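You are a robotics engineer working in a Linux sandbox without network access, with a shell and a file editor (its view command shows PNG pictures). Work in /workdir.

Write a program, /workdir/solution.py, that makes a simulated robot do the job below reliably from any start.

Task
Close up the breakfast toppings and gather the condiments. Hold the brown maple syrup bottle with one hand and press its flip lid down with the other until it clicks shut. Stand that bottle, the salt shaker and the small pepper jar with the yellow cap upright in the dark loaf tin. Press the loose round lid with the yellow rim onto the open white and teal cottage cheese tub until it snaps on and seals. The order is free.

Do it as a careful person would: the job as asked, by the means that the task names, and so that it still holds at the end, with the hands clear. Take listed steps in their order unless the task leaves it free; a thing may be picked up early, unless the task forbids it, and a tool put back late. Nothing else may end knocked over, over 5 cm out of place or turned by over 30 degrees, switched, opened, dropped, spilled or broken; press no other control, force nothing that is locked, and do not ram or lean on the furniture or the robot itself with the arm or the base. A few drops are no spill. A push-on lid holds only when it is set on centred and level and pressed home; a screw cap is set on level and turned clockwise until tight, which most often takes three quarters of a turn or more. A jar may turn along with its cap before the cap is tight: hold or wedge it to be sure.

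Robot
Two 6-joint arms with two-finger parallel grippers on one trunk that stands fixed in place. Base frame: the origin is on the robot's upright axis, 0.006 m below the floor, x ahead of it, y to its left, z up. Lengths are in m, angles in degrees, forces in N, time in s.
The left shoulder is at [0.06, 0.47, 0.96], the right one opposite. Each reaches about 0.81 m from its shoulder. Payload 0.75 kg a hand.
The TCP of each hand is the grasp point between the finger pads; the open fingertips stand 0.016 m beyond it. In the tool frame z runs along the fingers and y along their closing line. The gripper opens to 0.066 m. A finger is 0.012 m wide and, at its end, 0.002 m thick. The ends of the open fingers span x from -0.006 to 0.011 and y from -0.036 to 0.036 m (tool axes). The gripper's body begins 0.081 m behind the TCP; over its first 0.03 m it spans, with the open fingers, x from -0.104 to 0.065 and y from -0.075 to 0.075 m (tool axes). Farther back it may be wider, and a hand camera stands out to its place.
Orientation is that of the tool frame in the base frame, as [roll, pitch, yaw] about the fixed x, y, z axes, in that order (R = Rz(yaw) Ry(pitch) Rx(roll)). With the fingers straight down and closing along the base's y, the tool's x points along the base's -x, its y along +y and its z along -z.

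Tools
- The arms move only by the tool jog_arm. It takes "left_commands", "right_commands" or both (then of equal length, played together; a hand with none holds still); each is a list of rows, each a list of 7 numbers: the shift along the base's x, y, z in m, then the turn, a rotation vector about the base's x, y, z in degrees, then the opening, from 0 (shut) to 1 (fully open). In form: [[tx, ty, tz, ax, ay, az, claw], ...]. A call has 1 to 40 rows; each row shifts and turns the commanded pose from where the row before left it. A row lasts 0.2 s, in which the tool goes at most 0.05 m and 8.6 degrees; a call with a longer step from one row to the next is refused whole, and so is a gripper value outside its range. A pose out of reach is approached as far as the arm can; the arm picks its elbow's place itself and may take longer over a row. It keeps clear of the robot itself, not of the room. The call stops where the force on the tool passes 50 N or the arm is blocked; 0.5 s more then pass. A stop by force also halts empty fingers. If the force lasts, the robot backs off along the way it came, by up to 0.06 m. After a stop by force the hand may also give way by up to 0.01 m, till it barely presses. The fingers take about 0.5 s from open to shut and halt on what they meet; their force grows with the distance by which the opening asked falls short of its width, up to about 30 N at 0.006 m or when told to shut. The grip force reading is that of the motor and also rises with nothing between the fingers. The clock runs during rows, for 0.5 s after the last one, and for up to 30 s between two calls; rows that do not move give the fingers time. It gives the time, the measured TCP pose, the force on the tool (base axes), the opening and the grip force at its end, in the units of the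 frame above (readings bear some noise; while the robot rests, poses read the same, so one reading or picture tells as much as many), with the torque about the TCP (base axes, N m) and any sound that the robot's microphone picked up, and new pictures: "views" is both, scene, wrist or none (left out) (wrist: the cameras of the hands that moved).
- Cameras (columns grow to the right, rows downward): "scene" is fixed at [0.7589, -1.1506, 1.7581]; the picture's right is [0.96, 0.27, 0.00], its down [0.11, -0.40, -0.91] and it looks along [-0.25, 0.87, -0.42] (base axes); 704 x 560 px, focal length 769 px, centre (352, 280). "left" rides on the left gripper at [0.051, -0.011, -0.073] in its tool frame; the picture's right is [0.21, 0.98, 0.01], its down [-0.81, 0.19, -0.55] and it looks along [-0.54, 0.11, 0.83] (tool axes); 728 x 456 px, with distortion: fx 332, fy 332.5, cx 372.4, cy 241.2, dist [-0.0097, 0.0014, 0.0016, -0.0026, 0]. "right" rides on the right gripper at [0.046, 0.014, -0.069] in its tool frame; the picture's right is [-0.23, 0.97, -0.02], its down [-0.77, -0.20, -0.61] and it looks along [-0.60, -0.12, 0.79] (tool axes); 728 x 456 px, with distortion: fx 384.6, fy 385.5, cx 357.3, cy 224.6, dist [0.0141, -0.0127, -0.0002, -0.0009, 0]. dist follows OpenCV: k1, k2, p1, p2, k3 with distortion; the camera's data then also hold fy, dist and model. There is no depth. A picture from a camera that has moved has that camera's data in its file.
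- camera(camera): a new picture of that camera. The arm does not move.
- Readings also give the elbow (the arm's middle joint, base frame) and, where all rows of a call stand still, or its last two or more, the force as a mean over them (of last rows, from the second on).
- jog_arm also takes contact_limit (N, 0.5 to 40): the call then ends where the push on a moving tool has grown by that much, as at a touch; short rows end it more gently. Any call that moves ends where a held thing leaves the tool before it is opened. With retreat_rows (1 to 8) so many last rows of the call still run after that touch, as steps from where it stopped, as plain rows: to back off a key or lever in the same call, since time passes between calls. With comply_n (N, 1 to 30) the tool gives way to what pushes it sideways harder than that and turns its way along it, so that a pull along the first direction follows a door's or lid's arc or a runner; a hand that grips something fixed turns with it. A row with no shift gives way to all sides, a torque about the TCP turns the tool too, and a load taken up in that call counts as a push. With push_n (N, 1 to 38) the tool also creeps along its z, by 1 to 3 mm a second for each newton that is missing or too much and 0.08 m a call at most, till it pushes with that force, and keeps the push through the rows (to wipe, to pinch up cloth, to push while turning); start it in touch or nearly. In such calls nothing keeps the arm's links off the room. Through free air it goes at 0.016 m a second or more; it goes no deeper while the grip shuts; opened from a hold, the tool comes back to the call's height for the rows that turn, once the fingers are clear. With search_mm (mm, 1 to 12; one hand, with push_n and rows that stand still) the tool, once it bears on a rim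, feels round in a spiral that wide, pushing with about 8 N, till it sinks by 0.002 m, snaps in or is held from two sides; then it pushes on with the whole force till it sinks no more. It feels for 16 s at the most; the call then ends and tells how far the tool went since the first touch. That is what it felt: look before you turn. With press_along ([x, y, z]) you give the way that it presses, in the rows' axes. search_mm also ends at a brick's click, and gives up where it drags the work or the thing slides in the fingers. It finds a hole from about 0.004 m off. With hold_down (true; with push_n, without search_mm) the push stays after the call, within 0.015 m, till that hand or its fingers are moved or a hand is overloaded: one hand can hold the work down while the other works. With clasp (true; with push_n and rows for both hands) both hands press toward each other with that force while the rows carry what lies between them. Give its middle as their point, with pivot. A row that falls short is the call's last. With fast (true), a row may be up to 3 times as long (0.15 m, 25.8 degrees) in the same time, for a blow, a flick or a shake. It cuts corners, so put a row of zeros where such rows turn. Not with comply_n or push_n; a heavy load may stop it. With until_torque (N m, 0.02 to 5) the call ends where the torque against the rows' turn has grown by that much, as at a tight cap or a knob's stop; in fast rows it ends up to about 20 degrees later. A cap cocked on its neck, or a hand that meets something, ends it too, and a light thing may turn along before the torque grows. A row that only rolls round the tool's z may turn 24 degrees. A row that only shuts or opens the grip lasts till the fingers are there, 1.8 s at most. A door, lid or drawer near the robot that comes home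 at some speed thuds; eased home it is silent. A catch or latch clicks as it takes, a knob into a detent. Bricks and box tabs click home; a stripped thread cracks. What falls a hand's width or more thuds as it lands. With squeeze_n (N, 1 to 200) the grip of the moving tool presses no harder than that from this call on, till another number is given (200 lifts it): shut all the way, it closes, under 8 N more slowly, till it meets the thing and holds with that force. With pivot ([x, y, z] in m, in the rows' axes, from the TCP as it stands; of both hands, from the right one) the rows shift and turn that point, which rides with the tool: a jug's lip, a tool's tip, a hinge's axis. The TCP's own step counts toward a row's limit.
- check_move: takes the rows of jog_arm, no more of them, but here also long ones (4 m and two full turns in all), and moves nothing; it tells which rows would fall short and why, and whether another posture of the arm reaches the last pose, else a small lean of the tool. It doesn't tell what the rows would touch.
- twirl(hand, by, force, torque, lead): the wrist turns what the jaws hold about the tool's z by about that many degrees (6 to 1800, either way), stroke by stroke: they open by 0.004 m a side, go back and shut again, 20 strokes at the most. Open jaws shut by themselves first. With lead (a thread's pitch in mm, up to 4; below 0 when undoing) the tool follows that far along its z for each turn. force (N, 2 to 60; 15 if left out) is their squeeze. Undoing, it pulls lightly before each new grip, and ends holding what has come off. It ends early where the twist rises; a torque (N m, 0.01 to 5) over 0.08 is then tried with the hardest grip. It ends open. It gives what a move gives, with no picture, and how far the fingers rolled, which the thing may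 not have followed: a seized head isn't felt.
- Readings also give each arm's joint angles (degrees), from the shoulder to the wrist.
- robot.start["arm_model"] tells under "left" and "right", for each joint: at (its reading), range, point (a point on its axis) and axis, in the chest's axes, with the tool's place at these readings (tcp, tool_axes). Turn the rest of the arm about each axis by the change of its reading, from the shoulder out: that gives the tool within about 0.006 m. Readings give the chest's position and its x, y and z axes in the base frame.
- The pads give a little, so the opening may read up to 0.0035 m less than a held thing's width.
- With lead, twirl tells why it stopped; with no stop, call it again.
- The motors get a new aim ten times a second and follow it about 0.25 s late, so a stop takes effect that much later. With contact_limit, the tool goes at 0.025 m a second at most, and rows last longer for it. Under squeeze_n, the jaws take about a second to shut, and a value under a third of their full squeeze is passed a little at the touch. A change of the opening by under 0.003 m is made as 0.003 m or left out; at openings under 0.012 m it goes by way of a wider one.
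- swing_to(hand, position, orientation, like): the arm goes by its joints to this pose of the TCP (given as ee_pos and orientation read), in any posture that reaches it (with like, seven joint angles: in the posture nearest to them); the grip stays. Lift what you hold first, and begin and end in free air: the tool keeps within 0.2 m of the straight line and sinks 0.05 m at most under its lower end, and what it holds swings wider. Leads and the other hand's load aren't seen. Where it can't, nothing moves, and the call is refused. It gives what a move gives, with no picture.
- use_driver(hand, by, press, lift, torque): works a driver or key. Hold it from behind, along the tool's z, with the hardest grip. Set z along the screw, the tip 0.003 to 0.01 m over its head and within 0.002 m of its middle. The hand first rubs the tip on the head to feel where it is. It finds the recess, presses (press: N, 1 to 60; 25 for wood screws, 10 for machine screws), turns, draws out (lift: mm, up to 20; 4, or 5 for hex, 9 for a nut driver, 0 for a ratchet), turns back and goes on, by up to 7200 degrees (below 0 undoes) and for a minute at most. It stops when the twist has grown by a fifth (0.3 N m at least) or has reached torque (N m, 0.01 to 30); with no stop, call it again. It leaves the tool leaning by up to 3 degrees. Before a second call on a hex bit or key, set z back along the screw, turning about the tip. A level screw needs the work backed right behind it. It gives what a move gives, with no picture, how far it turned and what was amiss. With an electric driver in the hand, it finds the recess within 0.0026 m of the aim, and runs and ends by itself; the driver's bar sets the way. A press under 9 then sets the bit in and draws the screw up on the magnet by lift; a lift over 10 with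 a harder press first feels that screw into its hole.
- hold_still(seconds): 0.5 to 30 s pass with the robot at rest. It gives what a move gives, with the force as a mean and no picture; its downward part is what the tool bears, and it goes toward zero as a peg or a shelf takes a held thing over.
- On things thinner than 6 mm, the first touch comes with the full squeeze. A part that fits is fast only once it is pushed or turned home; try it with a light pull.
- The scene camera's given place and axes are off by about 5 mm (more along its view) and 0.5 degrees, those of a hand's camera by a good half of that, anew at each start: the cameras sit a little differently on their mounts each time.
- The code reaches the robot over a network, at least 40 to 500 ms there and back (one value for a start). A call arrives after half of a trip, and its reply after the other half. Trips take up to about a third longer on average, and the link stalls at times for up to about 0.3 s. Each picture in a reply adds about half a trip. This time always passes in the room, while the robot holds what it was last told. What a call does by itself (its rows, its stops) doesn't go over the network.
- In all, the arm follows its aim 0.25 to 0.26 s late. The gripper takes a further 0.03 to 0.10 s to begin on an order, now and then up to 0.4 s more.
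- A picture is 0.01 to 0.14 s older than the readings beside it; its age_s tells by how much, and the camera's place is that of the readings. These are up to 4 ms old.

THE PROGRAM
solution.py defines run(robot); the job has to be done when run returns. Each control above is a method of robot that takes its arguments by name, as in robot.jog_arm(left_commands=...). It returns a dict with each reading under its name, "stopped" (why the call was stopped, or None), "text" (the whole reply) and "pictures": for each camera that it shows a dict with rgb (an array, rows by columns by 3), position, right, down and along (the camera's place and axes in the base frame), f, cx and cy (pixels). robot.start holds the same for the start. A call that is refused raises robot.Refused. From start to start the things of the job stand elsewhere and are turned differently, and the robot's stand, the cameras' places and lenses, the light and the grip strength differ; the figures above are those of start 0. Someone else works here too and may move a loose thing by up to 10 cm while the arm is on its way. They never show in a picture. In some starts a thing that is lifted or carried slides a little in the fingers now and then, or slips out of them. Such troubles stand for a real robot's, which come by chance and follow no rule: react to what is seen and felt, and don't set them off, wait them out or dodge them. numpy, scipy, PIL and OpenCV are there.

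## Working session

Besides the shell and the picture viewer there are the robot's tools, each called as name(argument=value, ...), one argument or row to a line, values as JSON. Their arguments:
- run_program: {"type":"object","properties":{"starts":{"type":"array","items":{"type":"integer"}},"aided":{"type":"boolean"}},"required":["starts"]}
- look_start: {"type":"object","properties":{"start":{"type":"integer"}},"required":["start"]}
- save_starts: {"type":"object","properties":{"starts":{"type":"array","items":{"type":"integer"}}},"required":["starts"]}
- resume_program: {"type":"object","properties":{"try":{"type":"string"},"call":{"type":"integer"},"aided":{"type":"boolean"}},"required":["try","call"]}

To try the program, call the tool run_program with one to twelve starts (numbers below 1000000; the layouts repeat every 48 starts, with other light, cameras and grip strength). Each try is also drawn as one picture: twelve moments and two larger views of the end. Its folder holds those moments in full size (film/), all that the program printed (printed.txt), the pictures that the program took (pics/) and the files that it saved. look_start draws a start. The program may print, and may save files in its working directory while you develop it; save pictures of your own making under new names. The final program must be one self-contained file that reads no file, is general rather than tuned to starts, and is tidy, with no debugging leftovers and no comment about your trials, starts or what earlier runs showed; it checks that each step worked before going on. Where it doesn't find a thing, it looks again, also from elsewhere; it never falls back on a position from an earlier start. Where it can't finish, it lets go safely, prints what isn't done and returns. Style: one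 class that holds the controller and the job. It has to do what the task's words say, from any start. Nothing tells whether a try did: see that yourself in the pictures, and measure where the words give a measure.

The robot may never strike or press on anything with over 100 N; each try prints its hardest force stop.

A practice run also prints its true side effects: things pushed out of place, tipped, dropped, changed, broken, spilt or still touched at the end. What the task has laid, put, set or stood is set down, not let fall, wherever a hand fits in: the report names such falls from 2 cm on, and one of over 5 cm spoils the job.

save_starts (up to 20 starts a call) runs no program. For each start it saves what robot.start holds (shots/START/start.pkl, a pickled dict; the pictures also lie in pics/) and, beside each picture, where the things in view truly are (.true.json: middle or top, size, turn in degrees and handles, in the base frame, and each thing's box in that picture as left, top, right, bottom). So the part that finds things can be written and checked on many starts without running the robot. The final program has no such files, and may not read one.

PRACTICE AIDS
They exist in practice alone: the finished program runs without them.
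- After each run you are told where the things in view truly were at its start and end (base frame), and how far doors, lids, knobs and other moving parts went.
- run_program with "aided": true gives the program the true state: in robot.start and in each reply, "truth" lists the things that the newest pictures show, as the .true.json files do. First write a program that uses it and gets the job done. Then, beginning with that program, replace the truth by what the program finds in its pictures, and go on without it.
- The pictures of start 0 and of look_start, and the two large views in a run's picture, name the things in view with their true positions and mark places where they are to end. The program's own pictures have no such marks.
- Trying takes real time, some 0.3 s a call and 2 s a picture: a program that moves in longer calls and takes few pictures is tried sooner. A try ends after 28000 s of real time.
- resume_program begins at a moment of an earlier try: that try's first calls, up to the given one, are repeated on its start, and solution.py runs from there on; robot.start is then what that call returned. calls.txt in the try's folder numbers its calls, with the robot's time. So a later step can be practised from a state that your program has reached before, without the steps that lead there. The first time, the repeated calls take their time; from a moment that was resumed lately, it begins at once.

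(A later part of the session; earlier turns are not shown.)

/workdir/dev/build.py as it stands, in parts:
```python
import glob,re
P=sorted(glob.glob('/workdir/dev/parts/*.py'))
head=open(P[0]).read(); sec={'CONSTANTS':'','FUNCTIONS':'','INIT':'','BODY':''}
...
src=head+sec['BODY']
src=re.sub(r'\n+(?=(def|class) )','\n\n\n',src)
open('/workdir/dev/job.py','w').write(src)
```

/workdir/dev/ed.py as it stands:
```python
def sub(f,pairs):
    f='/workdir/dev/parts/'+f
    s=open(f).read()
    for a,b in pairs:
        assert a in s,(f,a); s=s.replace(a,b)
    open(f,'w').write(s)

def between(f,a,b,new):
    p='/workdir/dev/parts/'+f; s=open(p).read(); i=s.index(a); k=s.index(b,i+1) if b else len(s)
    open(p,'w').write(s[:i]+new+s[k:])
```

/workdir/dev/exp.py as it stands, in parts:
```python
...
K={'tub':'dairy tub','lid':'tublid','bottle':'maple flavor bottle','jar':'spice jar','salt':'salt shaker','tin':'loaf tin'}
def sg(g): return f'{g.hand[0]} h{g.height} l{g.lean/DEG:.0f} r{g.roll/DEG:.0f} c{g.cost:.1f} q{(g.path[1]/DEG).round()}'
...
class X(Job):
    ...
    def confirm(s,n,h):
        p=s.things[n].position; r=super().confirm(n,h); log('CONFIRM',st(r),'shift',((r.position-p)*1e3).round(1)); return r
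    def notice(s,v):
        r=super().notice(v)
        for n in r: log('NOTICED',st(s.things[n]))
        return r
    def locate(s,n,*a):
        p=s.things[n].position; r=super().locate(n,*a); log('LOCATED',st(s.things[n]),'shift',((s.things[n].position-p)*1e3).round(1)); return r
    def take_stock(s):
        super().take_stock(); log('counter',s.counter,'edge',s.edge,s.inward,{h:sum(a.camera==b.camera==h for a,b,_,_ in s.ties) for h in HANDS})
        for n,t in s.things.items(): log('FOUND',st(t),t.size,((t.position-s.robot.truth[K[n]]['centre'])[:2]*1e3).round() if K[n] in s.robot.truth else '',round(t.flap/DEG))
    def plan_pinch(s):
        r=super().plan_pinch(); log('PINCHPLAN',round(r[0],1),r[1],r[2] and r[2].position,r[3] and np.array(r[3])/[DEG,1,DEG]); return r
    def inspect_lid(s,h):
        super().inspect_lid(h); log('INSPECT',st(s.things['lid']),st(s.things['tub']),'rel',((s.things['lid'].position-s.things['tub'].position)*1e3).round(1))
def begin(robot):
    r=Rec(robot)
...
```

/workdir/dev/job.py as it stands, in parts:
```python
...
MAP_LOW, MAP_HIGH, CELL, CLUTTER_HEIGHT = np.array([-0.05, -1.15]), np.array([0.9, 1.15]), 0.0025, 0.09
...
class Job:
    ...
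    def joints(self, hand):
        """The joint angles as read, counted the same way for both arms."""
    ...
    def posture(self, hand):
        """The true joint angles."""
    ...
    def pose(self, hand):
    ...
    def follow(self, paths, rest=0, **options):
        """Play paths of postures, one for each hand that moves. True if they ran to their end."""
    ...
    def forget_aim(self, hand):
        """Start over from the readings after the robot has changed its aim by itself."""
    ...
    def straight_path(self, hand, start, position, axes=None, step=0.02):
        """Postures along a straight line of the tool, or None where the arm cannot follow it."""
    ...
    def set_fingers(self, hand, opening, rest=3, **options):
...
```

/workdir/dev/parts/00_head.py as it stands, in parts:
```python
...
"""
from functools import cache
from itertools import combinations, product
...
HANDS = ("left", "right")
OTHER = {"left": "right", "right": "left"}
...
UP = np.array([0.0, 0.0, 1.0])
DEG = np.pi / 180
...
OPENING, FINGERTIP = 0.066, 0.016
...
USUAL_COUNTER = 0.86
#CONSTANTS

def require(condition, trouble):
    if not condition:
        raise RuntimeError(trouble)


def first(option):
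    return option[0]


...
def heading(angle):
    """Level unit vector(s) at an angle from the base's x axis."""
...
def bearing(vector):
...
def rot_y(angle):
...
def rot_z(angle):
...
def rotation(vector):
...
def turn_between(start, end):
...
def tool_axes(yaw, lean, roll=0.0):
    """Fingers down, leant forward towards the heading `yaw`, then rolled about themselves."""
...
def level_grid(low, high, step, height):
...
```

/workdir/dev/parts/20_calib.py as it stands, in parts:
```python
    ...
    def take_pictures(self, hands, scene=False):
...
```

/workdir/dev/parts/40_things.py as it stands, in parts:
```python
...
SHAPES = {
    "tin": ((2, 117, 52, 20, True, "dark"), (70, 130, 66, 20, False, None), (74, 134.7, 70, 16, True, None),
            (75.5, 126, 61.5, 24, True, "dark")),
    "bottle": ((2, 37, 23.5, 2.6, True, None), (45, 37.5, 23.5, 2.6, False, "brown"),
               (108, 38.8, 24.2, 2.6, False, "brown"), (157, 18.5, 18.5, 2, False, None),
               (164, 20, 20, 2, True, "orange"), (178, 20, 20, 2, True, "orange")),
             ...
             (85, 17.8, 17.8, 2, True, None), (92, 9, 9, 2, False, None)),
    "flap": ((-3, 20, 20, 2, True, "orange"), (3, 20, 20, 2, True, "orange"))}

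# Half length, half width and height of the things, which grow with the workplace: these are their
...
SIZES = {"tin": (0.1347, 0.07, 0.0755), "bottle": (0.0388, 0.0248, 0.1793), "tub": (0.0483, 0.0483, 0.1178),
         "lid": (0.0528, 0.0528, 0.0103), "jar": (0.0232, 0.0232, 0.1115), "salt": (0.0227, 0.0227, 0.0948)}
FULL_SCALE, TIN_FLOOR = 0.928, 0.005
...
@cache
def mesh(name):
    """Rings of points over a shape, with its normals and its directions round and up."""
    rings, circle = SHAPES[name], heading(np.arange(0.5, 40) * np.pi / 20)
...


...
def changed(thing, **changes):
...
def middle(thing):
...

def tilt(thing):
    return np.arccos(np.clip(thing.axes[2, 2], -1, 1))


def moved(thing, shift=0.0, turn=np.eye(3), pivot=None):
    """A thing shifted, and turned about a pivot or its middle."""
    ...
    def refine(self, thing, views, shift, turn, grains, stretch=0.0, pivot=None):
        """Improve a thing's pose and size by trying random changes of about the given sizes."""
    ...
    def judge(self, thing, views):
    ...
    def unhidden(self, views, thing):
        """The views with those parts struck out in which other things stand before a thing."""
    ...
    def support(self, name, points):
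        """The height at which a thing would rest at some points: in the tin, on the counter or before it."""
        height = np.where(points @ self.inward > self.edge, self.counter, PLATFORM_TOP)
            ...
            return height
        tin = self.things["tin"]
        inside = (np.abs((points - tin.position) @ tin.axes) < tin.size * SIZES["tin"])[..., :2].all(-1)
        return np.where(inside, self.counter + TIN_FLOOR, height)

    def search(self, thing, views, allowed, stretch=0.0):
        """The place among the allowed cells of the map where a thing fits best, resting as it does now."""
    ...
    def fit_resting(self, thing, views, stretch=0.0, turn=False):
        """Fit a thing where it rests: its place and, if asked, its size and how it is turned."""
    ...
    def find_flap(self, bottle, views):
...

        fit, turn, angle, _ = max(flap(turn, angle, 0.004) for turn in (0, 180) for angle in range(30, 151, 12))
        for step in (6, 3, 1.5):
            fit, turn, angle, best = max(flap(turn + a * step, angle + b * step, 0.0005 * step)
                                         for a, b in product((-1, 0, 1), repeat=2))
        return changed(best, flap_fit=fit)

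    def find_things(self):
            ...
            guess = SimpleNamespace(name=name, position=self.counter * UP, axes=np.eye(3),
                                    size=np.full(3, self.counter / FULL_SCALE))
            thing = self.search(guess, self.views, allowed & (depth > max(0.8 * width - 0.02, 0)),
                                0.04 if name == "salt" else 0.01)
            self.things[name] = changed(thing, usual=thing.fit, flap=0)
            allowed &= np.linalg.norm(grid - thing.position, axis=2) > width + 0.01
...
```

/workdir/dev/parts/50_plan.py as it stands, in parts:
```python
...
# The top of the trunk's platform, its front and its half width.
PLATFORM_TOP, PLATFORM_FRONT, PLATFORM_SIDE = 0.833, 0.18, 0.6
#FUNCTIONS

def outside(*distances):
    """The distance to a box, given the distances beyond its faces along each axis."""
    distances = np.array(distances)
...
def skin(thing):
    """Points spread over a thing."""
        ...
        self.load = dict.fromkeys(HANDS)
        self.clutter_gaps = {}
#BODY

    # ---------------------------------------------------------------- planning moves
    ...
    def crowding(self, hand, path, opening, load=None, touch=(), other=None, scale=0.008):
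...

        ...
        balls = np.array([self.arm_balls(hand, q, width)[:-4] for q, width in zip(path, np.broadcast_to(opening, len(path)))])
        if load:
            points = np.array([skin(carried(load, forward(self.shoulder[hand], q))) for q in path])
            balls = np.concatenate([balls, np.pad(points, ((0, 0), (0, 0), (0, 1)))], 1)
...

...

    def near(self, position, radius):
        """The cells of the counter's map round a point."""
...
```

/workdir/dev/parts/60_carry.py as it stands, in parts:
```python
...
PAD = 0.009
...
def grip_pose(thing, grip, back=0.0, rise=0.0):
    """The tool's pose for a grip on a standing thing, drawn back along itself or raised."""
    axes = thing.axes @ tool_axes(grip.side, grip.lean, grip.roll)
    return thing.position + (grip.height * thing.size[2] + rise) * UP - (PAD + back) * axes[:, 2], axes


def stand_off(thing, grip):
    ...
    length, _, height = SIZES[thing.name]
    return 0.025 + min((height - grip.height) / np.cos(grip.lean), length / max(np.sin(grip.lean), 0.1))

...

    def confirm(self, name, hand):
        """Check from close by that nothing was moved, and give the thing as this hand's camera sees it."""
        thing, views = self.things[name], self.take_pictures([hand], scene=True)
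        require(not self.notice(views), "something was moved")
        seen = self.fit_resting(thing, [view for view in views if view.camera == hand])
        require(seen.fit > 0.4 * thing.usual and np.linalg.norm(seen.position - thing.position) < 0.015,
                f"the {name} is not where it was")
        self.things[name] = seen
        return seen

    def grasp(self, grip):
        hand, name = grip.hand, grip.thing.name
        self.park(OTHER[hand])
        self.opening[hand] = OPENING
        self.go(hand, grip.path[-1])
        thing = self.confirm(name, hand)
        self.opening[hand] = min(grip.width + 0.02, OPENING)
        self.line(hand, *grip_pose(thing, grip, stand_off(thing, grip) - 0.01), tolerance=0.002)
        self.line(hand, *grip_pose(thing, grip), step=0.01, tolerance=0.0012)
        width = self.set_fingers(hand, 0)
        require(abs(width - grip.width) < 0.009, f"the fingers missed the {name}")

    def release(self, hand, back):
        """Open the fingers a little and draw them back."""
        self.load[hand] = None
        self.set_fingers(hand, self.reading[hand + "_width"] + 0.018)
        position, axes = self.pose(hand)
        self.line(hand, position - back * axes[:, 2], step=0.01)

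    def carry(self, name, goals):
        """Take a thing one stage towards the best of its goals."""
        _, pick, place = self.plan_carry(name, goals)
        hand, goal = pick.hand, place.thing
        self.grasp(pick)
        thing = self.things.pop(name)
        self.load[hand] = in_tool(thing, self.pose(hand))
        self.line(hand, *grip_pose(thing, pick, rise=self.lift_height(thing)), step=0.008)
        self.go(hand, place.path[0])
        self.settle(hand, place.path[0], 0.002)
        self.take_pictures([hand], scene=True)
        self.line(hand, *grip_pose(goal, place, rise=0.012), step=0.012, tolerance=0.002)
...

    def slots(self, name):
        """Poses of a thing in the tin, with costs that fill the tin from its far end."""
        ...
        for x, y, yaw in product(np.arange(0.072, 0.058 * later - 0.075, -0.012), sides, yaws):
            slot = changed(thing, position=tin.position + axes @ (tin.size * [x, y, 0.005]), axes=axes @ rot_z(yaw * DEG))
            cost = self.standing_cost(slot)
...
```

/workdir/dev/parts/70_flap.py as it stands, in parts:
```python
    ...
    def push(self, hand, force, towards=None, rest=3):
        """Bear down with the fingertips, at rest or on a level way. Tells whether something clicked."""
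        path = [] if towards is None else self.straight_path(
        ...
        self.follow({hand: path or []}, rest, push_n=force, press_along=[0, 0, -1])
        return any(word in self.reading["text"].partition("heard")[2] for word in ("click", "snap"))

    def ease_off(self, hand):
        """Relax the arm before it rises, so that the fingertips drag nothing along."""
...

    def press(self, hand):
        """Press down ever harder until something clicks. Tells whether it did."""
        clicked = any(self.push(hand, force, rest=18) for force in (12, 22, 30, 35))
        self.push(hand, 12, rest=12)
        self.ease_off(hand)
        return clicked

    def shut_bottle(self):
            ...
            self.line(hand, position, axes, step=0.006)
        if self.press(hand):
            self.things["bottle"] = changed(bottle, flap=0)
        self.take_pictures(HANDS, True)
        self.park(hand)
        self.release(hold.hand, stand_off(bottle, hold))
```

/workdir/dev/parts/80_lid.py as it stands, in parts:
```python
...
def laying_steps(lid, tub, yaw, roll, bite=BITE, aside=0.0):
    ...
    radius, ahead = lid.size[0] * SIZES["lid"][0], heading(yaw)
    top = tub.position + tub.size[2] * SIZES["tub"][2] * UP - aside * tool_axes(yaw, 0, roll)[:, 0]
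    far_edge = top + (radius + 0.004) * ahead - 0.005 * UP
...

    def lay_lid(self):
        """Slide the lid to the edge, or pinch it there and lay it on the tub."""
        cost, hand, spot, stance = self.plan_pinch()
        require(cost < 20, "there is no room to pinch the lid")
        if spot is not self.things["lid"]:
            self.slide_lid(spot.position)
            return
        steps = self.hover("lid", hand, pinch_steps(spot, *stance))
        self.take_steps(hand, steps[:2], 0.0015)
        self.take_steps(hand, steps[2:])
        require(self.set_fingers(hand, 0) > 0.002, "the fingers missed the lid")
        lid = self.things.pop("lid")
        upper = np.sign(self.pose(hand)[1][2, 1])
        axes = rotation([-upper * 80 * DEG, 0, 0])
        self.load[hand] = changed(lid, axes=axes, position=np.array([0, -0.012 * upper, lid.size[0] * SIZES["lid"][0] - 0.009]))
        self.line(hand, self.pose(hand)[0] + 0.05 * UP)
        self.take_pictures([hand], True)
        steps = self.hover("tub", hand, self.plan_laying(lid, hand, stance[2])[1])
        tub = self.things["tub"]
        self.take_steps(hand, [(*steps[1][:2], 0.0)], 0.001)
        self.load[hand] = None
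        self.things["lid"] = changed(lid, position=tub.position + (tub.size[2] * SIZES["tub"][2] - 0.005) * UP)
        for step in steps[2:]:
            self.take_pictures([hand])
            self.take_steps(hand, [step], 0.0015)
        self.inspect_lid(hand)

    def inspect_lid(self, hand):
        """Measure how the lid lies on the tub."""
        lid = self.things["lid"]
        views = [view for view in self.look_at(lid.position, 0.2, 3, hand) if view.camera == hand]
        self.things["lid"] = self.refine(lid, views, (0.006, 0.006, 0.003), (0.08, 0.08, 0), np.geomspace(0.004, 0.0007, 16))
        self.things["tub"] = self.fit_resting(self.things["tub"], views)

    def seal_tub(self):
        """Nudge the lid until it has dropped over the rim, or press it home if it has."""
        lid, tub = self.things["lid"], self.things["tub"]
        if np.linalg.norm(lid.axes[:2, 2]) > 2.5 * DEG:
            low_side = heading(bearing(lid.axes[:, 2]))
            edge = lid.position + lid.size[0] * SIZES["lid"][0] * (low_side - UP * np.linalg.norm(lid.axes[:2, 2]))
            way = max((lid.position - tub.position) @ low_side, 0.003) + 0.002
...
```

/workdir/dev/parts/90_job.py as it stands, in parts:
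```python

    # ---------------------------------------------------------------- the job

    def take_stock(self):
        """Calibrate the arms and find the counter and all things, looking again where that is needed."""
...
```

View /tmp/m.png

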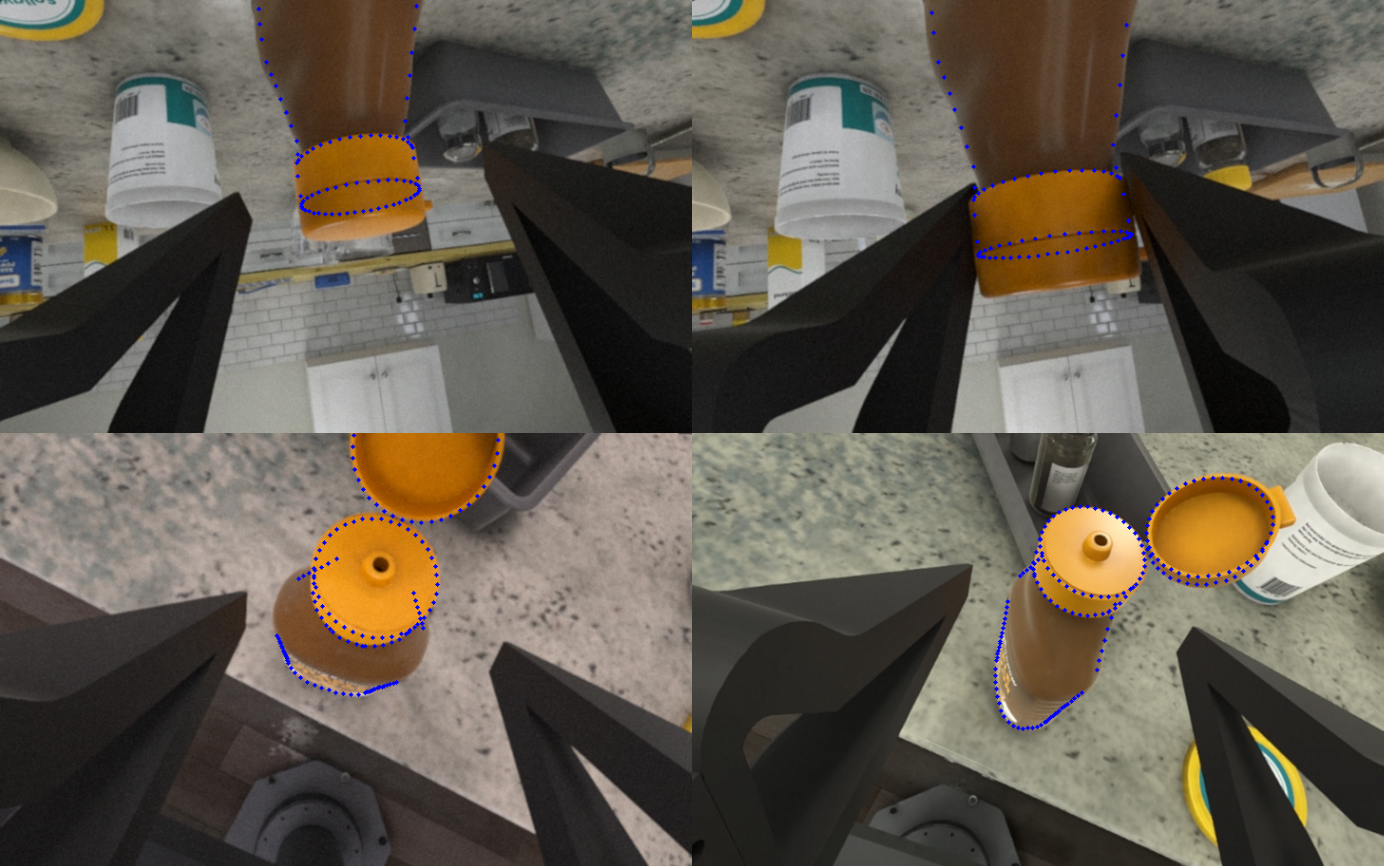

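```bash
cd /workdir/dev && python - <<'EOF'
from ed import sub,between
import re,glob
for p in glob.glob('parts/*.py')+['ov.py']:
    s=open(p).read(); open(p,'w').write(re.sub(r'mesh\((\w+)\.name\)',r'mesh(\1)',s))
sub('40_things.py',[
('''@cache
def mesh(name):''','''def mesh(thing):
    return shape_mesh("shut bottle" if thing.name == "bottle" and thing.flap < 10 * DEG else thing.name)


@cache
def shape_mesh(name):'''),
('''    "flap": ((-3, 20, 20, 2, True, "orange"), (3, 20, 20, 2, True, "orange"))}
''','''    "flap": ((-4, 20, 20, 2, True, "orange"), (4, 20, 20, 2, True, "orange"))}
SHAPES["shut bottle"] = (*SHAPES["bottle"][:-1], (186.5, 20, 20, 2, True, "orange"))
'''),
('range(30, 151, 12)','range(6, 151, 12)'),
('''        return changed(best, flap_fit=fit)
''','''        if angle < 12:
            return changed(bottle, flap=max(angle, 1) * DEG)
        return best
'''),
('''                                    size=np.full(3, self.counter / FULL_SCALE))''','''                                    size=np.full(3, self.counter / FULL_SCALE), flap=2.0 * (name == "bottle"))'''),
('usual=thing.fit, flap=0)','usual=thing.fit)'),
('''        return np.where(inside, self.counter + TIN_FLOOR, height)
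''','''        if name == "lid":
            top = tub_top(self.things["tub"])
            height = np.where(np.linalg.norm((points - top)[..., :2], axis=-1) < 0.035, top[2] - 0.004, height)
        return np.where(inside, self.counter + TIN_FLOOR, height)
'''),
('at some points: in the tin, on the counter or before it.','at some points.'),
('''def tilt(thing):''','''def tub_top(tub):
    return tub.position + tub.size[2] * SIZES["tub"][2] * UP


def tilt(thing):'''),
('''        fit, turn, angle, _ = max''','''        _, turn, angle, _ = max'''),('fit, turn, angle, best = max','_, turn, angle, best = max')
])
s=open('build.py').read().replace(r"""r'\n+(?=(def|class) )'""",r"""r'(?<!@cache)\n+(?=def |class |@cache)'"""); open('build.py','w').write(s)
sub('50_plan.py',[
('''        if load:
            up = UP''','''        if load and load.name != "lid":
            up = UP'''),
('''        self.clutter_gaps = {}
''','''        self.clutter_gaps = {}
        self.doubts = set()
'''),
('''PLATFORM_TOP, PLATFORM_FRONT, PLATFORM_SIDE = 0.833, 0.18, 0.6
''','''PLATFORM_TOP, PLATFORM_FRONT, PLATFORM_SIDE = 0.833, 0.18, 0.6

# The tilts at which things that have fallen come to rest: lying, or leaning on something.
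FALLEN = {"salt": (93, 60, 30), "jar": (90, 60, 30), "bottle": (90, 65, 45, 25)}
'''),
])
between('50_plan.py','    def near',None,'''    def search_near(self, thing, views, radius):
        """Search for a thing round the place where it is thought to be."""
        grid = level_grid(MAP_LOW, MAP_HIGH, CELL, middle(thing)[2])
        solid = (grid @ self.inward > self.edge) | (np.abs(grid[..., :2]) < (PLATFORM_FRONT, PLATFORM_SIDE)).all(2)
        return self.search(thing, views, solid & (np.linalg.norm(grid - middle(thing), axis=2) < radius))

    def notice(self, views):
        """Follow things that the pictures show to have moved. Tells whether there are any."""
        noticed = False
        for name, thing in self.things.items():
            here = self.fit_resting(thing, views)
            if here.sight > 0.5 and here.fit < 0.6 * thing.usual:
                found = self.search_near(thing, self.unhidden(views, thing), 0.12)
                if (found.fit > max(0.7 * thing.usual, here.fit + 0.15)
                        and np.linalg.norm(found.position - thing.position) > 0.008):
                    self.things[name], noticed = found, True
                    self.doubts.add(name)
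        return noticed

    def locate(self, name, hand=None):
        """Find a thing anew from near by. If it is not there, look farther round and for it lying."""
        self.doubts.discard(name)
        thing, views = self.things[name], []
        guesses = [thing]
        for radius, distance, count in ((0.03, 0.24, 2), (0.15, 0.3, 3), (0.33, 0.38, 3)):
            views += self.look_at(middle(thing), distance, count, hand)
            found = max((self.search_near(guess, views, radius) for guess in guesses), key=fit_of)
            if found.fit > (0.6 if self.in_tin(found) else 0.75) * thing.usual:
                if name in FALLEN and tilt(found) > 0.2:
                    found = self.refine(found, views, [0.002] * 3, [0.05] * 3, np.geomspace(0.003, 0.001, 12))
                self.things[name] = self.find_flap(found, views) if found.flap else found
                self.notice(views)
                return
            foot = np.r_[middle(thing)[:2], self.support(name, middle(thing))]
            guesses = [changed(thing, position=foot + thing.size[0] * SIZES[name][1] * np.sin(angle * DEG) * UP
                               - SIZES[name][2] / 2 * np.sin(angle * DEG) * heading(np.pi / 2), axes=rotation([-angle * DEG, 0, 0]))
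                       for angle in (0, *FALLEN.get(name, ()))]
        raise RuntimeError(f"the {name} is not to be seen")
''')
sub('60_carry.py',[
('''    """The tool's pose for a grip on a standing thing, drawn back along itself or raised."""
    axes = thing.axes @ tool_axes(grip.side, grip.lean, grip.roll)
    return thing.position + (grip.height * thing.size[2] + rise) * UP - (PAD + back) * axes[:, 2], axes
''','''    """The tool's pose for a grip on a thing, drawn back along itself or raised."""
    axes = thing.axes @ tool_axes(grip.side, grip.lean, grip.roll)
    point = thing.position + grip.height * thing.size[2] * thing.axes[:, 2]
    return point + rise * UP - (PAD + back) * axes[:, 2], axes


def righting(axes):
    """The shortest turn that sets some axes upright."""
    across = np.cross(axes[:, 2], UP)
    return across / np.sinc(np.arccos(min(axes[2, 2], 1.0)) / np.pi)
'''),
('#BODY\n','''#INIT
        self.put_back = None
#BODY
'''),
('''        tin = self.things["tin"]
        return (np.abs((thing.position - tin.position) @ tin.axes) < tin.size * SIZES["tin"]).all()
''','''        return self.support(thing.name, middle(thing)) == self.counter + TIN_FLOOR
'''),
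('tin.size * [x, y, 0.005])','tin.size * [x, y, TIN_FLOOR])'),
])
between('60_carry.py','    def confirm','    def slots','''    def confirm(self, name, hand):
        """Check from close by that nothing was moved, and give the thing as this hand's camera sees it."""
        thing, views = self.things[name], self.take_pictures([hand], scene=True)
        require(not self.notice(views), "something was moved")
        seen = self.fit_resting(thing, [view for view in views if view.camera == hand])
        shift = seen.position - thing.position
        require(seen.sight < 0.4 or seen.fit > 0.4 * thing.usual and np.linalg.norm(shift) < 0.015,
                f"the {name} is not where it was")
        self.things[name] = moved(thing, np.clip(2 * seen.sight - 0.6, 0, 1) * shift)
        return self.things[name]

    def grasp(self, grip):
        hand, name = grip.hand, grip.thing.name
        self.park(OTHER[hand])
        self.opening[hand] = OPENING
        self.go(hand, grip.path[-1])
        thing = self.confirm(name, hand)
        self.opening[hand] = min(grip.width + 0.02, OPENING)
        self.line(hand, *grip_pose(thing, grip, stand_off(thing, grip) - 0.01), tolerance=0.002)
        self.line(hand, *grip_pose(thing, grip), step=0.01, tolerance=0.0012)
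        width = self.set_fingers(hand, 0)
        require(abs(width - grip.width) < 0.009, f"the fingers missed the {name}")

    def release(self, hand, back):
        """Open the fingers a little and draw them back."""
        self.load[hand] = None
        self.set_fingers(hand, self.reading[hand + "_width"] + 0.018)
        position, axes = self.pose(hand)
        self.line(hand, position - back * axes[:, 2], step=0.01)

    def check_load(self, hand):
        """Measure how the carried thing sits in the fingers, in case it has slid."""
        views = self.take_pictures([hand], scene=True)
        load, (position, axes), pads = self.load[hand], self.pose(hand), np.array([0, 0, PAD])
        require(self.reading[hand + "_width"] > 0.002, f"the {load.name} slipped out")
        require(not self.notice(views), "something was moved")
        views = [changed(view, position=(view.position - position) @ axes, axes=axes.T @ view.axes) for view in views]

        def slide(fit):
            return np.linalg.norm(skin(fit) - skin(load), axis=1).max()

        fits = (self.refine(moved(load, 0, rot_y(turn), pads), views, (0.005, 0.001, 0.005), (0.01, 0.08, 0.01),
                            np.geomspace(0.003, 0.0006, 14), pivot=pads) for turn in (0, 0, -0.35, 0.35))
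        best = max(fits, key=lambda fit: fit.fit - 2 * slide(fit))
        if best.fit > max(0.5 * load.usual, self.judge(load, views).fit + 0.05) and slide(best) > 0.005:
            self.load[hand] = best

    def set_down(self, place):
        """Stand the carried thing upright where a grip has it, and see that it stays there."""
        hand, goal = place.hand, place.thing
        self.go(hand, place.path[0])
        self.check_load(hand)
        axes, load = grip_pose(goal, place)[1], self.load[hand]
        axes = rotation(righting(axes @ load.axes)) @ axes
        position = goal.position - axes @ load.position
        self.line(hand, position + self.lift_height(goal) * UP, axes, tolerance=0.003)
        self.line(hand, position + 0.012 * UP, axes, step=0.012, tolerance=0.002)
        self.line(hand, position - 0.003 * UP, axes, step=0.004)
        self.things[goal.name] = goal
        self.release(hand, stand_off(goal, place))
        self.placed.add(goal.name)
        self.locate(goal.name, hand)

    def pick_up(self, pick):
        self.grasp(pick)
        self.placed.discard(pick.thing.name)
        thing = self.things.pop(pick.thing.name)
        self.load[pick.hand] = in_tool(thing, self.pose(pick.hand))
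        return thing

    def carry(self, name, goals):
        """Take a thing one stage towards the best of its goals."""
        _, pick, place = self.plan_carry(name, goals)
        thing = self.pick_up(pick)
        self.put_back = partial(self.set_down, pick)
        self.line(pick.hand, *grip_pose(thing, pick, rise=self.lift_height(thing)), step=0.008)
        self.set_down(place)

    def plan_righting(self, thing):
        """A grip on a fallen thing, and the stages in which it is tipped up over its foot."""
        side, (height, width, _, _) = bearing(-thing.axes[2]), GRIPS[thing.name][-1]
        pivot = thing.position + thing.size[0] * SIZES[thing.name][1] * thing.axes @ heading(side)
        ways = []
        for swing, x, y in product(range(-180, 181, 45), *[(0, -0.03, 0.03)] * 2):
            stages = [moved(thing, part * np.array([x, y, 0]), rot_z(part**1.5 * swing * DEG) @ rotation(part * righting(thing.axes)), pivot)
                      for part in np.linspace(0, 1, 10)]
            ground = self.support(thing.name, stages[-1].position + 0.035 * heading(np.arange(6.0)))
            if np.ptp(ground) == 0:
                stages[-1].position[2] = ground[0]
                ways.append((max(map(self.standing_cost, stages[5:])) + abs(swing) / 120 + 300 * height * np.hypot(x, y), stages))
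        best = (np.inf, None, None)
        for (cost, stages), hand, lean, roll in product(sorted(ways, key=first), HANDS, range(30, 106, 15), (0, 180)):
            if cost < best[0]:
                grip = SimpleNamespace(hand=hand, height=height, width=width * thing.size[0], thing=thing, side=side, lean=lean * DEG, roll=roll * DEG)
                back = stand_off(thing, grip)
                poses = [grip_pose(thing, grip, back), *(grip_pose(stage, grip) for stage in stages), grip_pose(stages[-1], grip, back), grip_pose(stages[-1], grip, rise=self.lift_height(stages[-1]))]
                cost += self.steps_cost(hand, [(*pose, grip.width + 0.012) for pose in poses], [thing.name])
                if cost < best[0]:
                    best = (cost, changed(grip, path=self.trace(hand, poses)[::-1]), stages)
        require(best[0] < 30, f"the {thing.name} cannot be stood up")
        return best

    def stand_up(self, name):
        _, grip, stages = self.plan_righting(self.things[name])
        self.pick_up(grip)
        self.put_back = None
        for stage in stages[1:]:
            self.line(grip.hand, *grip_pose(stage, grip, rise=0.003), step=0.008)
        self.set_down(changed(grip, thing=stages[-1]))

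''')
sub('60_carry.py',[('min((height - grip.height) / np.cos(grip.lean),','min((height - grip.height) / max(np.cos(grip.lean), 0.1),')])
sub('00_head.py',[('import cache','import cache, partial')])
sub('70_flap.py',[
('''        return any(word in self.reading["text"].partition("heard")[2] for word in ("click", "snap"))
''',''),(' Tells whether something clicked."""','"""'),
('''        clicked = any(self.push(hand, force, rest=18) for force in (12, 22, 30, 35))
        self.push(hand, 12, rest=12)
        self.ease_off(hand)
        return clicked
''','''        for force in (12, 22, 30, 35):
            self.push(hand, force, rest=18)
            clicked = "click" in self.heard or "snap" in self.heard
            if clicked:
                break
        self.push(hand, 12, rest=12)
        self.push(hand, 1, rest=18)
        self.line(hand, self.pose(hand)[0] + 0.04 * UP)
        return clicked
'''),
('''until something clicks. Tells whether it did."""''','''until something clicks, and tell whether it did.

        The arm relaxes before it rises, so that the fingertips drag nothing along.
        """'''),
('''        self.take_pictures(HANDS, True)
''',''),
('''        if self.press(hand):
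''','''        if self.press(hand) or bottle.flap < 4 * DEG:
'''),
('''        self.release(hold.hand, stand_off(bottle, hold))
''','''        self.release(hold.hand, stand_off(bottle, hold))
        require(self.things["bottle"].flap == 0, "the flip lid did not click")
'''),
('''        self.set_fingers(hand, 0)
''','''        self.set_fingers(hand, 0)
        self.heard = ""
''')])
between('70_flap.py','    def ease_off','    def press','')
between('80_lid.py','    def lay_lid',None,'''    def lay_lid(self):
        """Slide the lid to the edge, or pinch it there and lay it on the tub."""
        cost, hand, spot, stance = self.plan_pinch()
        require(cost < 20, "there is no room to pinch the lid")
        if spot is not self.things["lid"]:
            self.slide_lid(spot.position)
            return
        steps = self.hover("lid", hand, pinch_steps(spot, *stance))
        self.take_steps(hand, steps[:2], 0.0015)
        self.take_steps(hand, steps[2:])
        require(self.set_fingers(hand, 0) > 0.002, "the fingers missed the lid")
        lid = self.things.pop("lid")
        radius, upper = lid.size[0] * SIZES["lid"][0], np.sign(self.pose(hand)[1][2, 1])
        self.load[hand] = changed(lid, axes=rotation([-upper * 80 * DEG, 0, 0]), position=np.array([0, -0.012 * upper, radius - 0.006]))
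        self.put_back = partial(self.lower_lid, hand, stance[2])
        self.line(hand, self.pose(hand)[0] + 0.05 * UP)
        self.lower_lid(hand, stance[2])

    def lower_lid(self, hand, roll):
        """Carry the pinched lid to the tub and let it down on the rim."""
        self.hover("tub", hand, self.plan_laying(self.load[hand], hand, roll)[1])
        self.check_load(hand)
        lid, tub = self.load[hand], self.things["tub"]
        aside, _, ahead = middle(lid)
        steps = self.plan_laying(lid, hand, roll, lid.size[0] * SIZES["lid"][0] + FINGERTIP - ahead, aside)[1]
        self.go(hand, self.trace(hand, [steps[0][:2]])[0])
        self.take_steps(hand, [(*steps[1][:2], 0.0)], 0.001)
        self.load[hand], self.heard = None, ""
        self.things["lid"] = changed(lid, position=tub_top(tub) - 0.004 * UP, axes=np.eye(3))
        self.take_steps(hand, steps[2:], 0.0015)

    def inspect_lid(self):
        """Measure how the lid lies on the tub."""
        lid = self.things["lid"]
        views = self.look_at(lid.position, 0.2, 3)
        lid = self.search_near(lid, views, 0.03)
        lid = self.refine(lid, [view for view in views if view.camera in HANDS], [0.003] * 3, (0.08, 0.08, 0), np.geomspace(0.004, 0.0007, 16))
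        require(lid.fit > 0.7 * lid.usual, "the lid is not on the tub")
        self.things["lid"] = lid
        return lid

    def seal_tub(self):
        """Nudge the lid until it has dropped over the rim, press it home, and see that it is level."""
        lid, tub = self.inspect_lid(), self.things["tub"]
        if tilt(lid) > 2.5 * DEG:
            low_side = heading(bearing(lid.axes[:, 2]))
            edge = lid.position + lid.size[0] * SIZES["lid"][0] * (low_side - tilt(lid) * UP) - 0.002 * UP
            way = max((lid.position - tub.position) @ low_side, 0.003) + 0.002
            _, hand, steps = self.plan_touch([edge + 0.015 * low_side, edge + (0.003 - way) * low_side])
            steps = self.hover("lid", hand, steps)
            self.take_steps(hand, steps + steps[:1], 0.0015)
        elif "snap" in self.heard:
            self.placed.add("lid")
        else:
            _, hand, steps = self.plan_touch([lid.position + 0.018 * UP, lid.position + 0.007 * UP])
            steps = self.hover("lid", hand, steps)
            self.take_steps(hand, steps[:1], 0.0015)
            self.take_steps(hand, steps[1:])
            require(self.press(hand), "the lid did not snap on")
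''')
sub('80_lid.py',[('''top = tub.position + tub.size[2] * SIZES["tub"][2] * UP - aside''','top = tub_top(tub) - aside')])
sub('90_job.py',[('''
    # ---------------------------------------------------------------- the job
''','''#CONSTANTS

TASKS = {"salt": "stand the salt shaker in the tin", "jar": "stand the pepper jar in the tin",
         "bottle": "shut the syrup bottle and stand it in the tin", "lid": "seal the tub with its lid"}
#INIT
        self.placed = set()
#BODY

    # ---------------------------------------------------------------- the job
''')])
open('parts/90_job.py','a').write('''
    def attempt(self, step, *arguments):
        """Take a step, and tell whether it went through."""
        try:
            step(*arguments)
        except (RuntimeError, self.robot.Refused) as trouble:
            print("Trouble:", trouble)
            return False
        return True

    def let_go(self, hand):
        """Get a hand empty and clear after a step has gone wrong."""
        self.forget_aim(hand)
        if self.load[hand] and self.put_back and self.set_fingers(hand, 0) > 0.002:
            self.attempt(self.put_back)
        if self.load[hand]:
            thing = carried(self.load[hand], self.pose(hand))
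            drop = (skin(thing)[:, 2].min() - self.support(thing.name, middle(thing))) * UP
            if self.set_fingers(hand, 0) > 0.002:
                path = self.straight_path(hand, self.posture(hand), self.pose(hand)[0] - drop, step=0.005)
                self.follow({hand: path or []}, contact_limit=30)
            self.things[thing.name] = changed(thing, axes=rotation(righting(thing.axes)) @ thing.axes,
                                              position=np.r_[middle(thing)[:2], self.support(thing.name, middle(thing))])
            self.load[hand] = None
        if self.opening[hand] == 0 and self.reading[hand + "_width"] > 0.002:
            self.release(hand, 0.05)
        elif self.crowding(hand, [self.posture(hand)], self.opening[hand])[0] > 1:
            position, axes = self.pose(hand)
            self.line(hand, position - 0.05 * axes[:, 2], step=0.01)

    def next_step(self, name):
        """What brings a thing nearer to where the job wants it; None when it is there."""
        thing = self.things[name]
        if self.doubts:
            return partial(self.locate, max(self.doubts))
        if name == "lid":
            return None if name in self.placed else self.seal_tub if thing.position[2] > self.counter + 0.07 else self.lay_lid
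        if tilt(thing) > 0.2:
            return partial(self.stand_up, name)
        if thing.flap:
            return self.shut_bottle
        return None if name in self.placed and self.in_tin(thing) else partial(self.carry, name, self.slots(name))

    def work_on(self, name):
        troubles = 0
        for _ in range(16):
            step = self.next_step(name)
            if step is None or troubles == 4:
                return
            if not self.attempt(step):
                troubles += 1
                self.doubts.add(name)
                for hand in sorted(HANDS, key=lambda hand: self.reading[hand + "_width"]):
                    self.attempt(self.let_go, hand)

    def review(self):
        """Look into the tin once more, and doubt what does not stand there as it was put."""
        views = self.look_at(middle(self.things["tin"]), 0.28, 3)
        self.notice(views)
        for name in GRIPS:
            if name in self.placed and self.fit_resting(self.things[name], views).fit < 0.5 * self.things[name].usual:
                self.doubts.add(name)

    def do(self):
        undone = list(TASKS)
        if self.attempt(self.take_stock):
            for _ in range(3):
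                for name in undone:
                    self.work_on(name)
                self.attempt(self.review)
                undone = [name for name in TASKS if self.next_step(name)]
                if not undone:
                    break
            for hand in HANDS:
                self.attempt(self.park, hand)
        print("Not done: " + "; ".join(TASKS[name] for name in undone) if undone else "All done.")
''')
s=open('exp.py').read()
s=s.replace('''        r=super().notice(v)
        for n in r: log''','''        r=super().notice(v)
        for n in s.doubts if r else (): log''').replace("def inspect_lid(s,h):\n        super().inspect_lid(h);","def inspect_lid(s):\n        r=super().inspect_lid();").replace("*1e3).round(1))\ndef begin","""*1e3).round(1)); return r
    def check_load(s,h):
        a=s.load[h]; super().check_load(h); b=s.load[h]; t=s.robot.truth[K[a.name]]; c=carried(b,s.pose(h))
        log('LOAD',a.name,'same' if a is b else f'SLID {((b.position-a.position)*1e3).round(1)} {(turn_between(a.axes,b.axes)/DEG).round(1)} fit {b.fit:.2f}','vs true',((c.position+c.axes[:,2]*c.size[2]*SIZES[c.name][2]/2-t['centre'])*1e3).round(1),round(tilt(c)/DEG),t.get('tilt'))
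    def plan_righting(s,t):
        r=super().plan_righting(t); log('RIGHTING',round(r[0],1),sg(r[1]),r[2][-1].position); return r
    def attempt(s,step,*a):
        f=getattr(step,'func',step).__name__
        if f not in('let_go','park','take_stock','set_down','lower_lid'): dump(s)
        log('STEP',f,[x for x in getattr(step,'args',a) if isinstance(x,str)])
        def w():
            try: step(*a)
            except Exception as e: log('TROUBLE',repr(e)); raise
        return super().attempt(w)
def begin""")
s+='''def go_on(robot):
    r,j,resumed=begin(robot)
    if resumed:
        j.take_stock=lambda:None
        for k,v in dict(heard='',doubts=set(),put_back=None,placed={n for n in GRIPS if n in j.things and j.in_tin(j.things[n])}).items(): vars(j).setdefault(k,v)
    try: j.do()
    finally: dump(j); r.save()
'''
open('exp.py','w').write(s)
EOF
python build.py; cat > full.py <<'EOF'
import sys
sys.path.insert(0,'/workdir/dev')
from exp import go_on as run
EOF
cp full.py ../solution.py; python - <<'EOF'
import pickle,numpy as np
d=pickle.load(open('/workdir/runs/022_start33/s21.pkl','rb')); d['things']['salt'].position[:2]=(.355,.8); d['things']['salt'].usual=.38; d['doubts']={'salt'}
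from st import *
j=load('022_start33',33)
d['aim']={h:j.joints(h) for h in HANDS}
pickle.dump(d,open('/workdir/runs/022_start33/s33.pkl','wb'))
EOF
echo /workdir/runs/022_start33/s33.pkl > resume.txt
```

```text
(no output)
```

resume_program(
  try="022_start33",
  call=33,
  aided=true,
)

```text
start 33: the program crashed; ended at 118 s after 10 calls; force stops 0; side effects: salt tipped; salt was dropped, not set down; salt shaker was let fall 7 cm into its place; picture: runs/033_start33/film.png
truly, at the start (base frame, m): maple flavor bottle middle [0.335, 0.624, 0.995], turned -179.0 degrees; maple flavor bottle flip lid middle [0.336, 0.586, 1.095], turned to 139.8 degrees (shut 0.0, open 150.0); spice jar middle [0.464, 0.426, 0.96], turned 91.0 degrees; salt shaker middle [0.388, 0.842, 0.951], turned -125.0 degrees; dairy tub middle [0.649, 0.363, 0.965], turned -177.0 degrees; lid middle [0.464, 0.426, 1.008], turned 91.0 degrees; lid middle [0.344, 0.292, 0.913], turned -37.0 degrees; pastry blender middle [0.45, -0.271, 0.922], turned -88.0 degrees; kitchen scale tare button middle [0.612, -0.319, 0.928], slid to -0.0 (shut 0.0, open 0.002); flour ramekin middle [0.354, -0.111, 0.932], turned -76.0 degrees
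truly, at the end (base frame, m): maple flavor bottle middle [0.335, 0.624, 0.995], turned -179.0 degrees; maple flavor bottle flip lid middle [0.336, 0.586, 1.095], turned to 139.8 degrees (shut 0.0, open 150.0); loaf tin top [0.53, 0.644, 0.912], turned 93.0 degrees; spice jar middle [0.464, 0.426, 0.96], turned 91.0 degrees; salt shaker middle [0.301, 0.807, 0.927], turned -71.0 degrees; dairy tub middle [0.649, 0.363, 0.965], turned -177.0 degrees; loaf tin middle [0.53, 0.644, 0.945], turned 93.0 degrees; lid middle [0.464, 0.426, 1.008], turned 91.0 degrees; pastry blender middle [0.45, -0.271, 0.922], turned -88.0 degrees; biscuit ring middle [0.677, 1.024, 0.95], turned -3.0 degrees; rolling pin middle [0.355, 1.156, 0.935], turned -67.0 degrees
truly, parts that move: maple flavor bottle flip lid turns from 0 (shut) to 150 (open) degrees: 139.8 at the start, 139.8 to 139.8 on the way, 139.8 at the end; kitchen scale tare button slides from 0 (shut) to 2 (open) mm: -0 at the start, -0 to -0 on the way, -0 at the end
Traceback (most recent call last):
  File "/workdir/dev/exp.py", line 47, in go_on
    try: j.do()
         ~~~~^^
  File "/workdir/dev/job.py", line 1683, in do
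    self.work_on(name)
    ~~~~~~~~~~~~^^^^^^
  File "/workdir/dev/job.py", line 1664, in work_on
    if not self.attempt(step):
           ~~~~~~~~~~~~^^^^^^
  File "/workdir/dev/exp.py", line 36, in attempt
    return super().attempt(w)
           ~~~~~~~~~~~~~~~^^^
  File "/workdir/dev/job.py", line 1619, in attempt
    step(*arguments)
    ~~~~^^^^^^^^^^^^
  File "/workdir/dev/exp.py", line 34, in w
    try: step(*a)
         ~~~~^^^^
  File "/workdir/dev/job.py", line 1351, in stand_up
    _, grip, stages = self.plan_righting(self.things[name])
                      ~~~~~~~~~~~~~~~~~~^^^^^^^^^^^^^^^^^^^
  File "/workdir/dev/exp.py", line 28, in plan_righting
    r=super().plan_righting(t); log('RIGHTING',round(r[0],1),sg(r[1]),r[2][-1].position); return r
                                                             ~~^^^^^^
  File "/workdir/dev/exp.py", line 4, in sg
    def sg(g): return f'{g.hand[0]} h{g.height} l{g.lean/DEG:.0f} r{g.roll/DEG:.0f} c{g.cost:.1f} q{(g.path[1]/DEG).round()}'
                                                                                      ^^^^^^
AttributeError: 'types.SimpleNamespace' object has no attribute 'cost'
```

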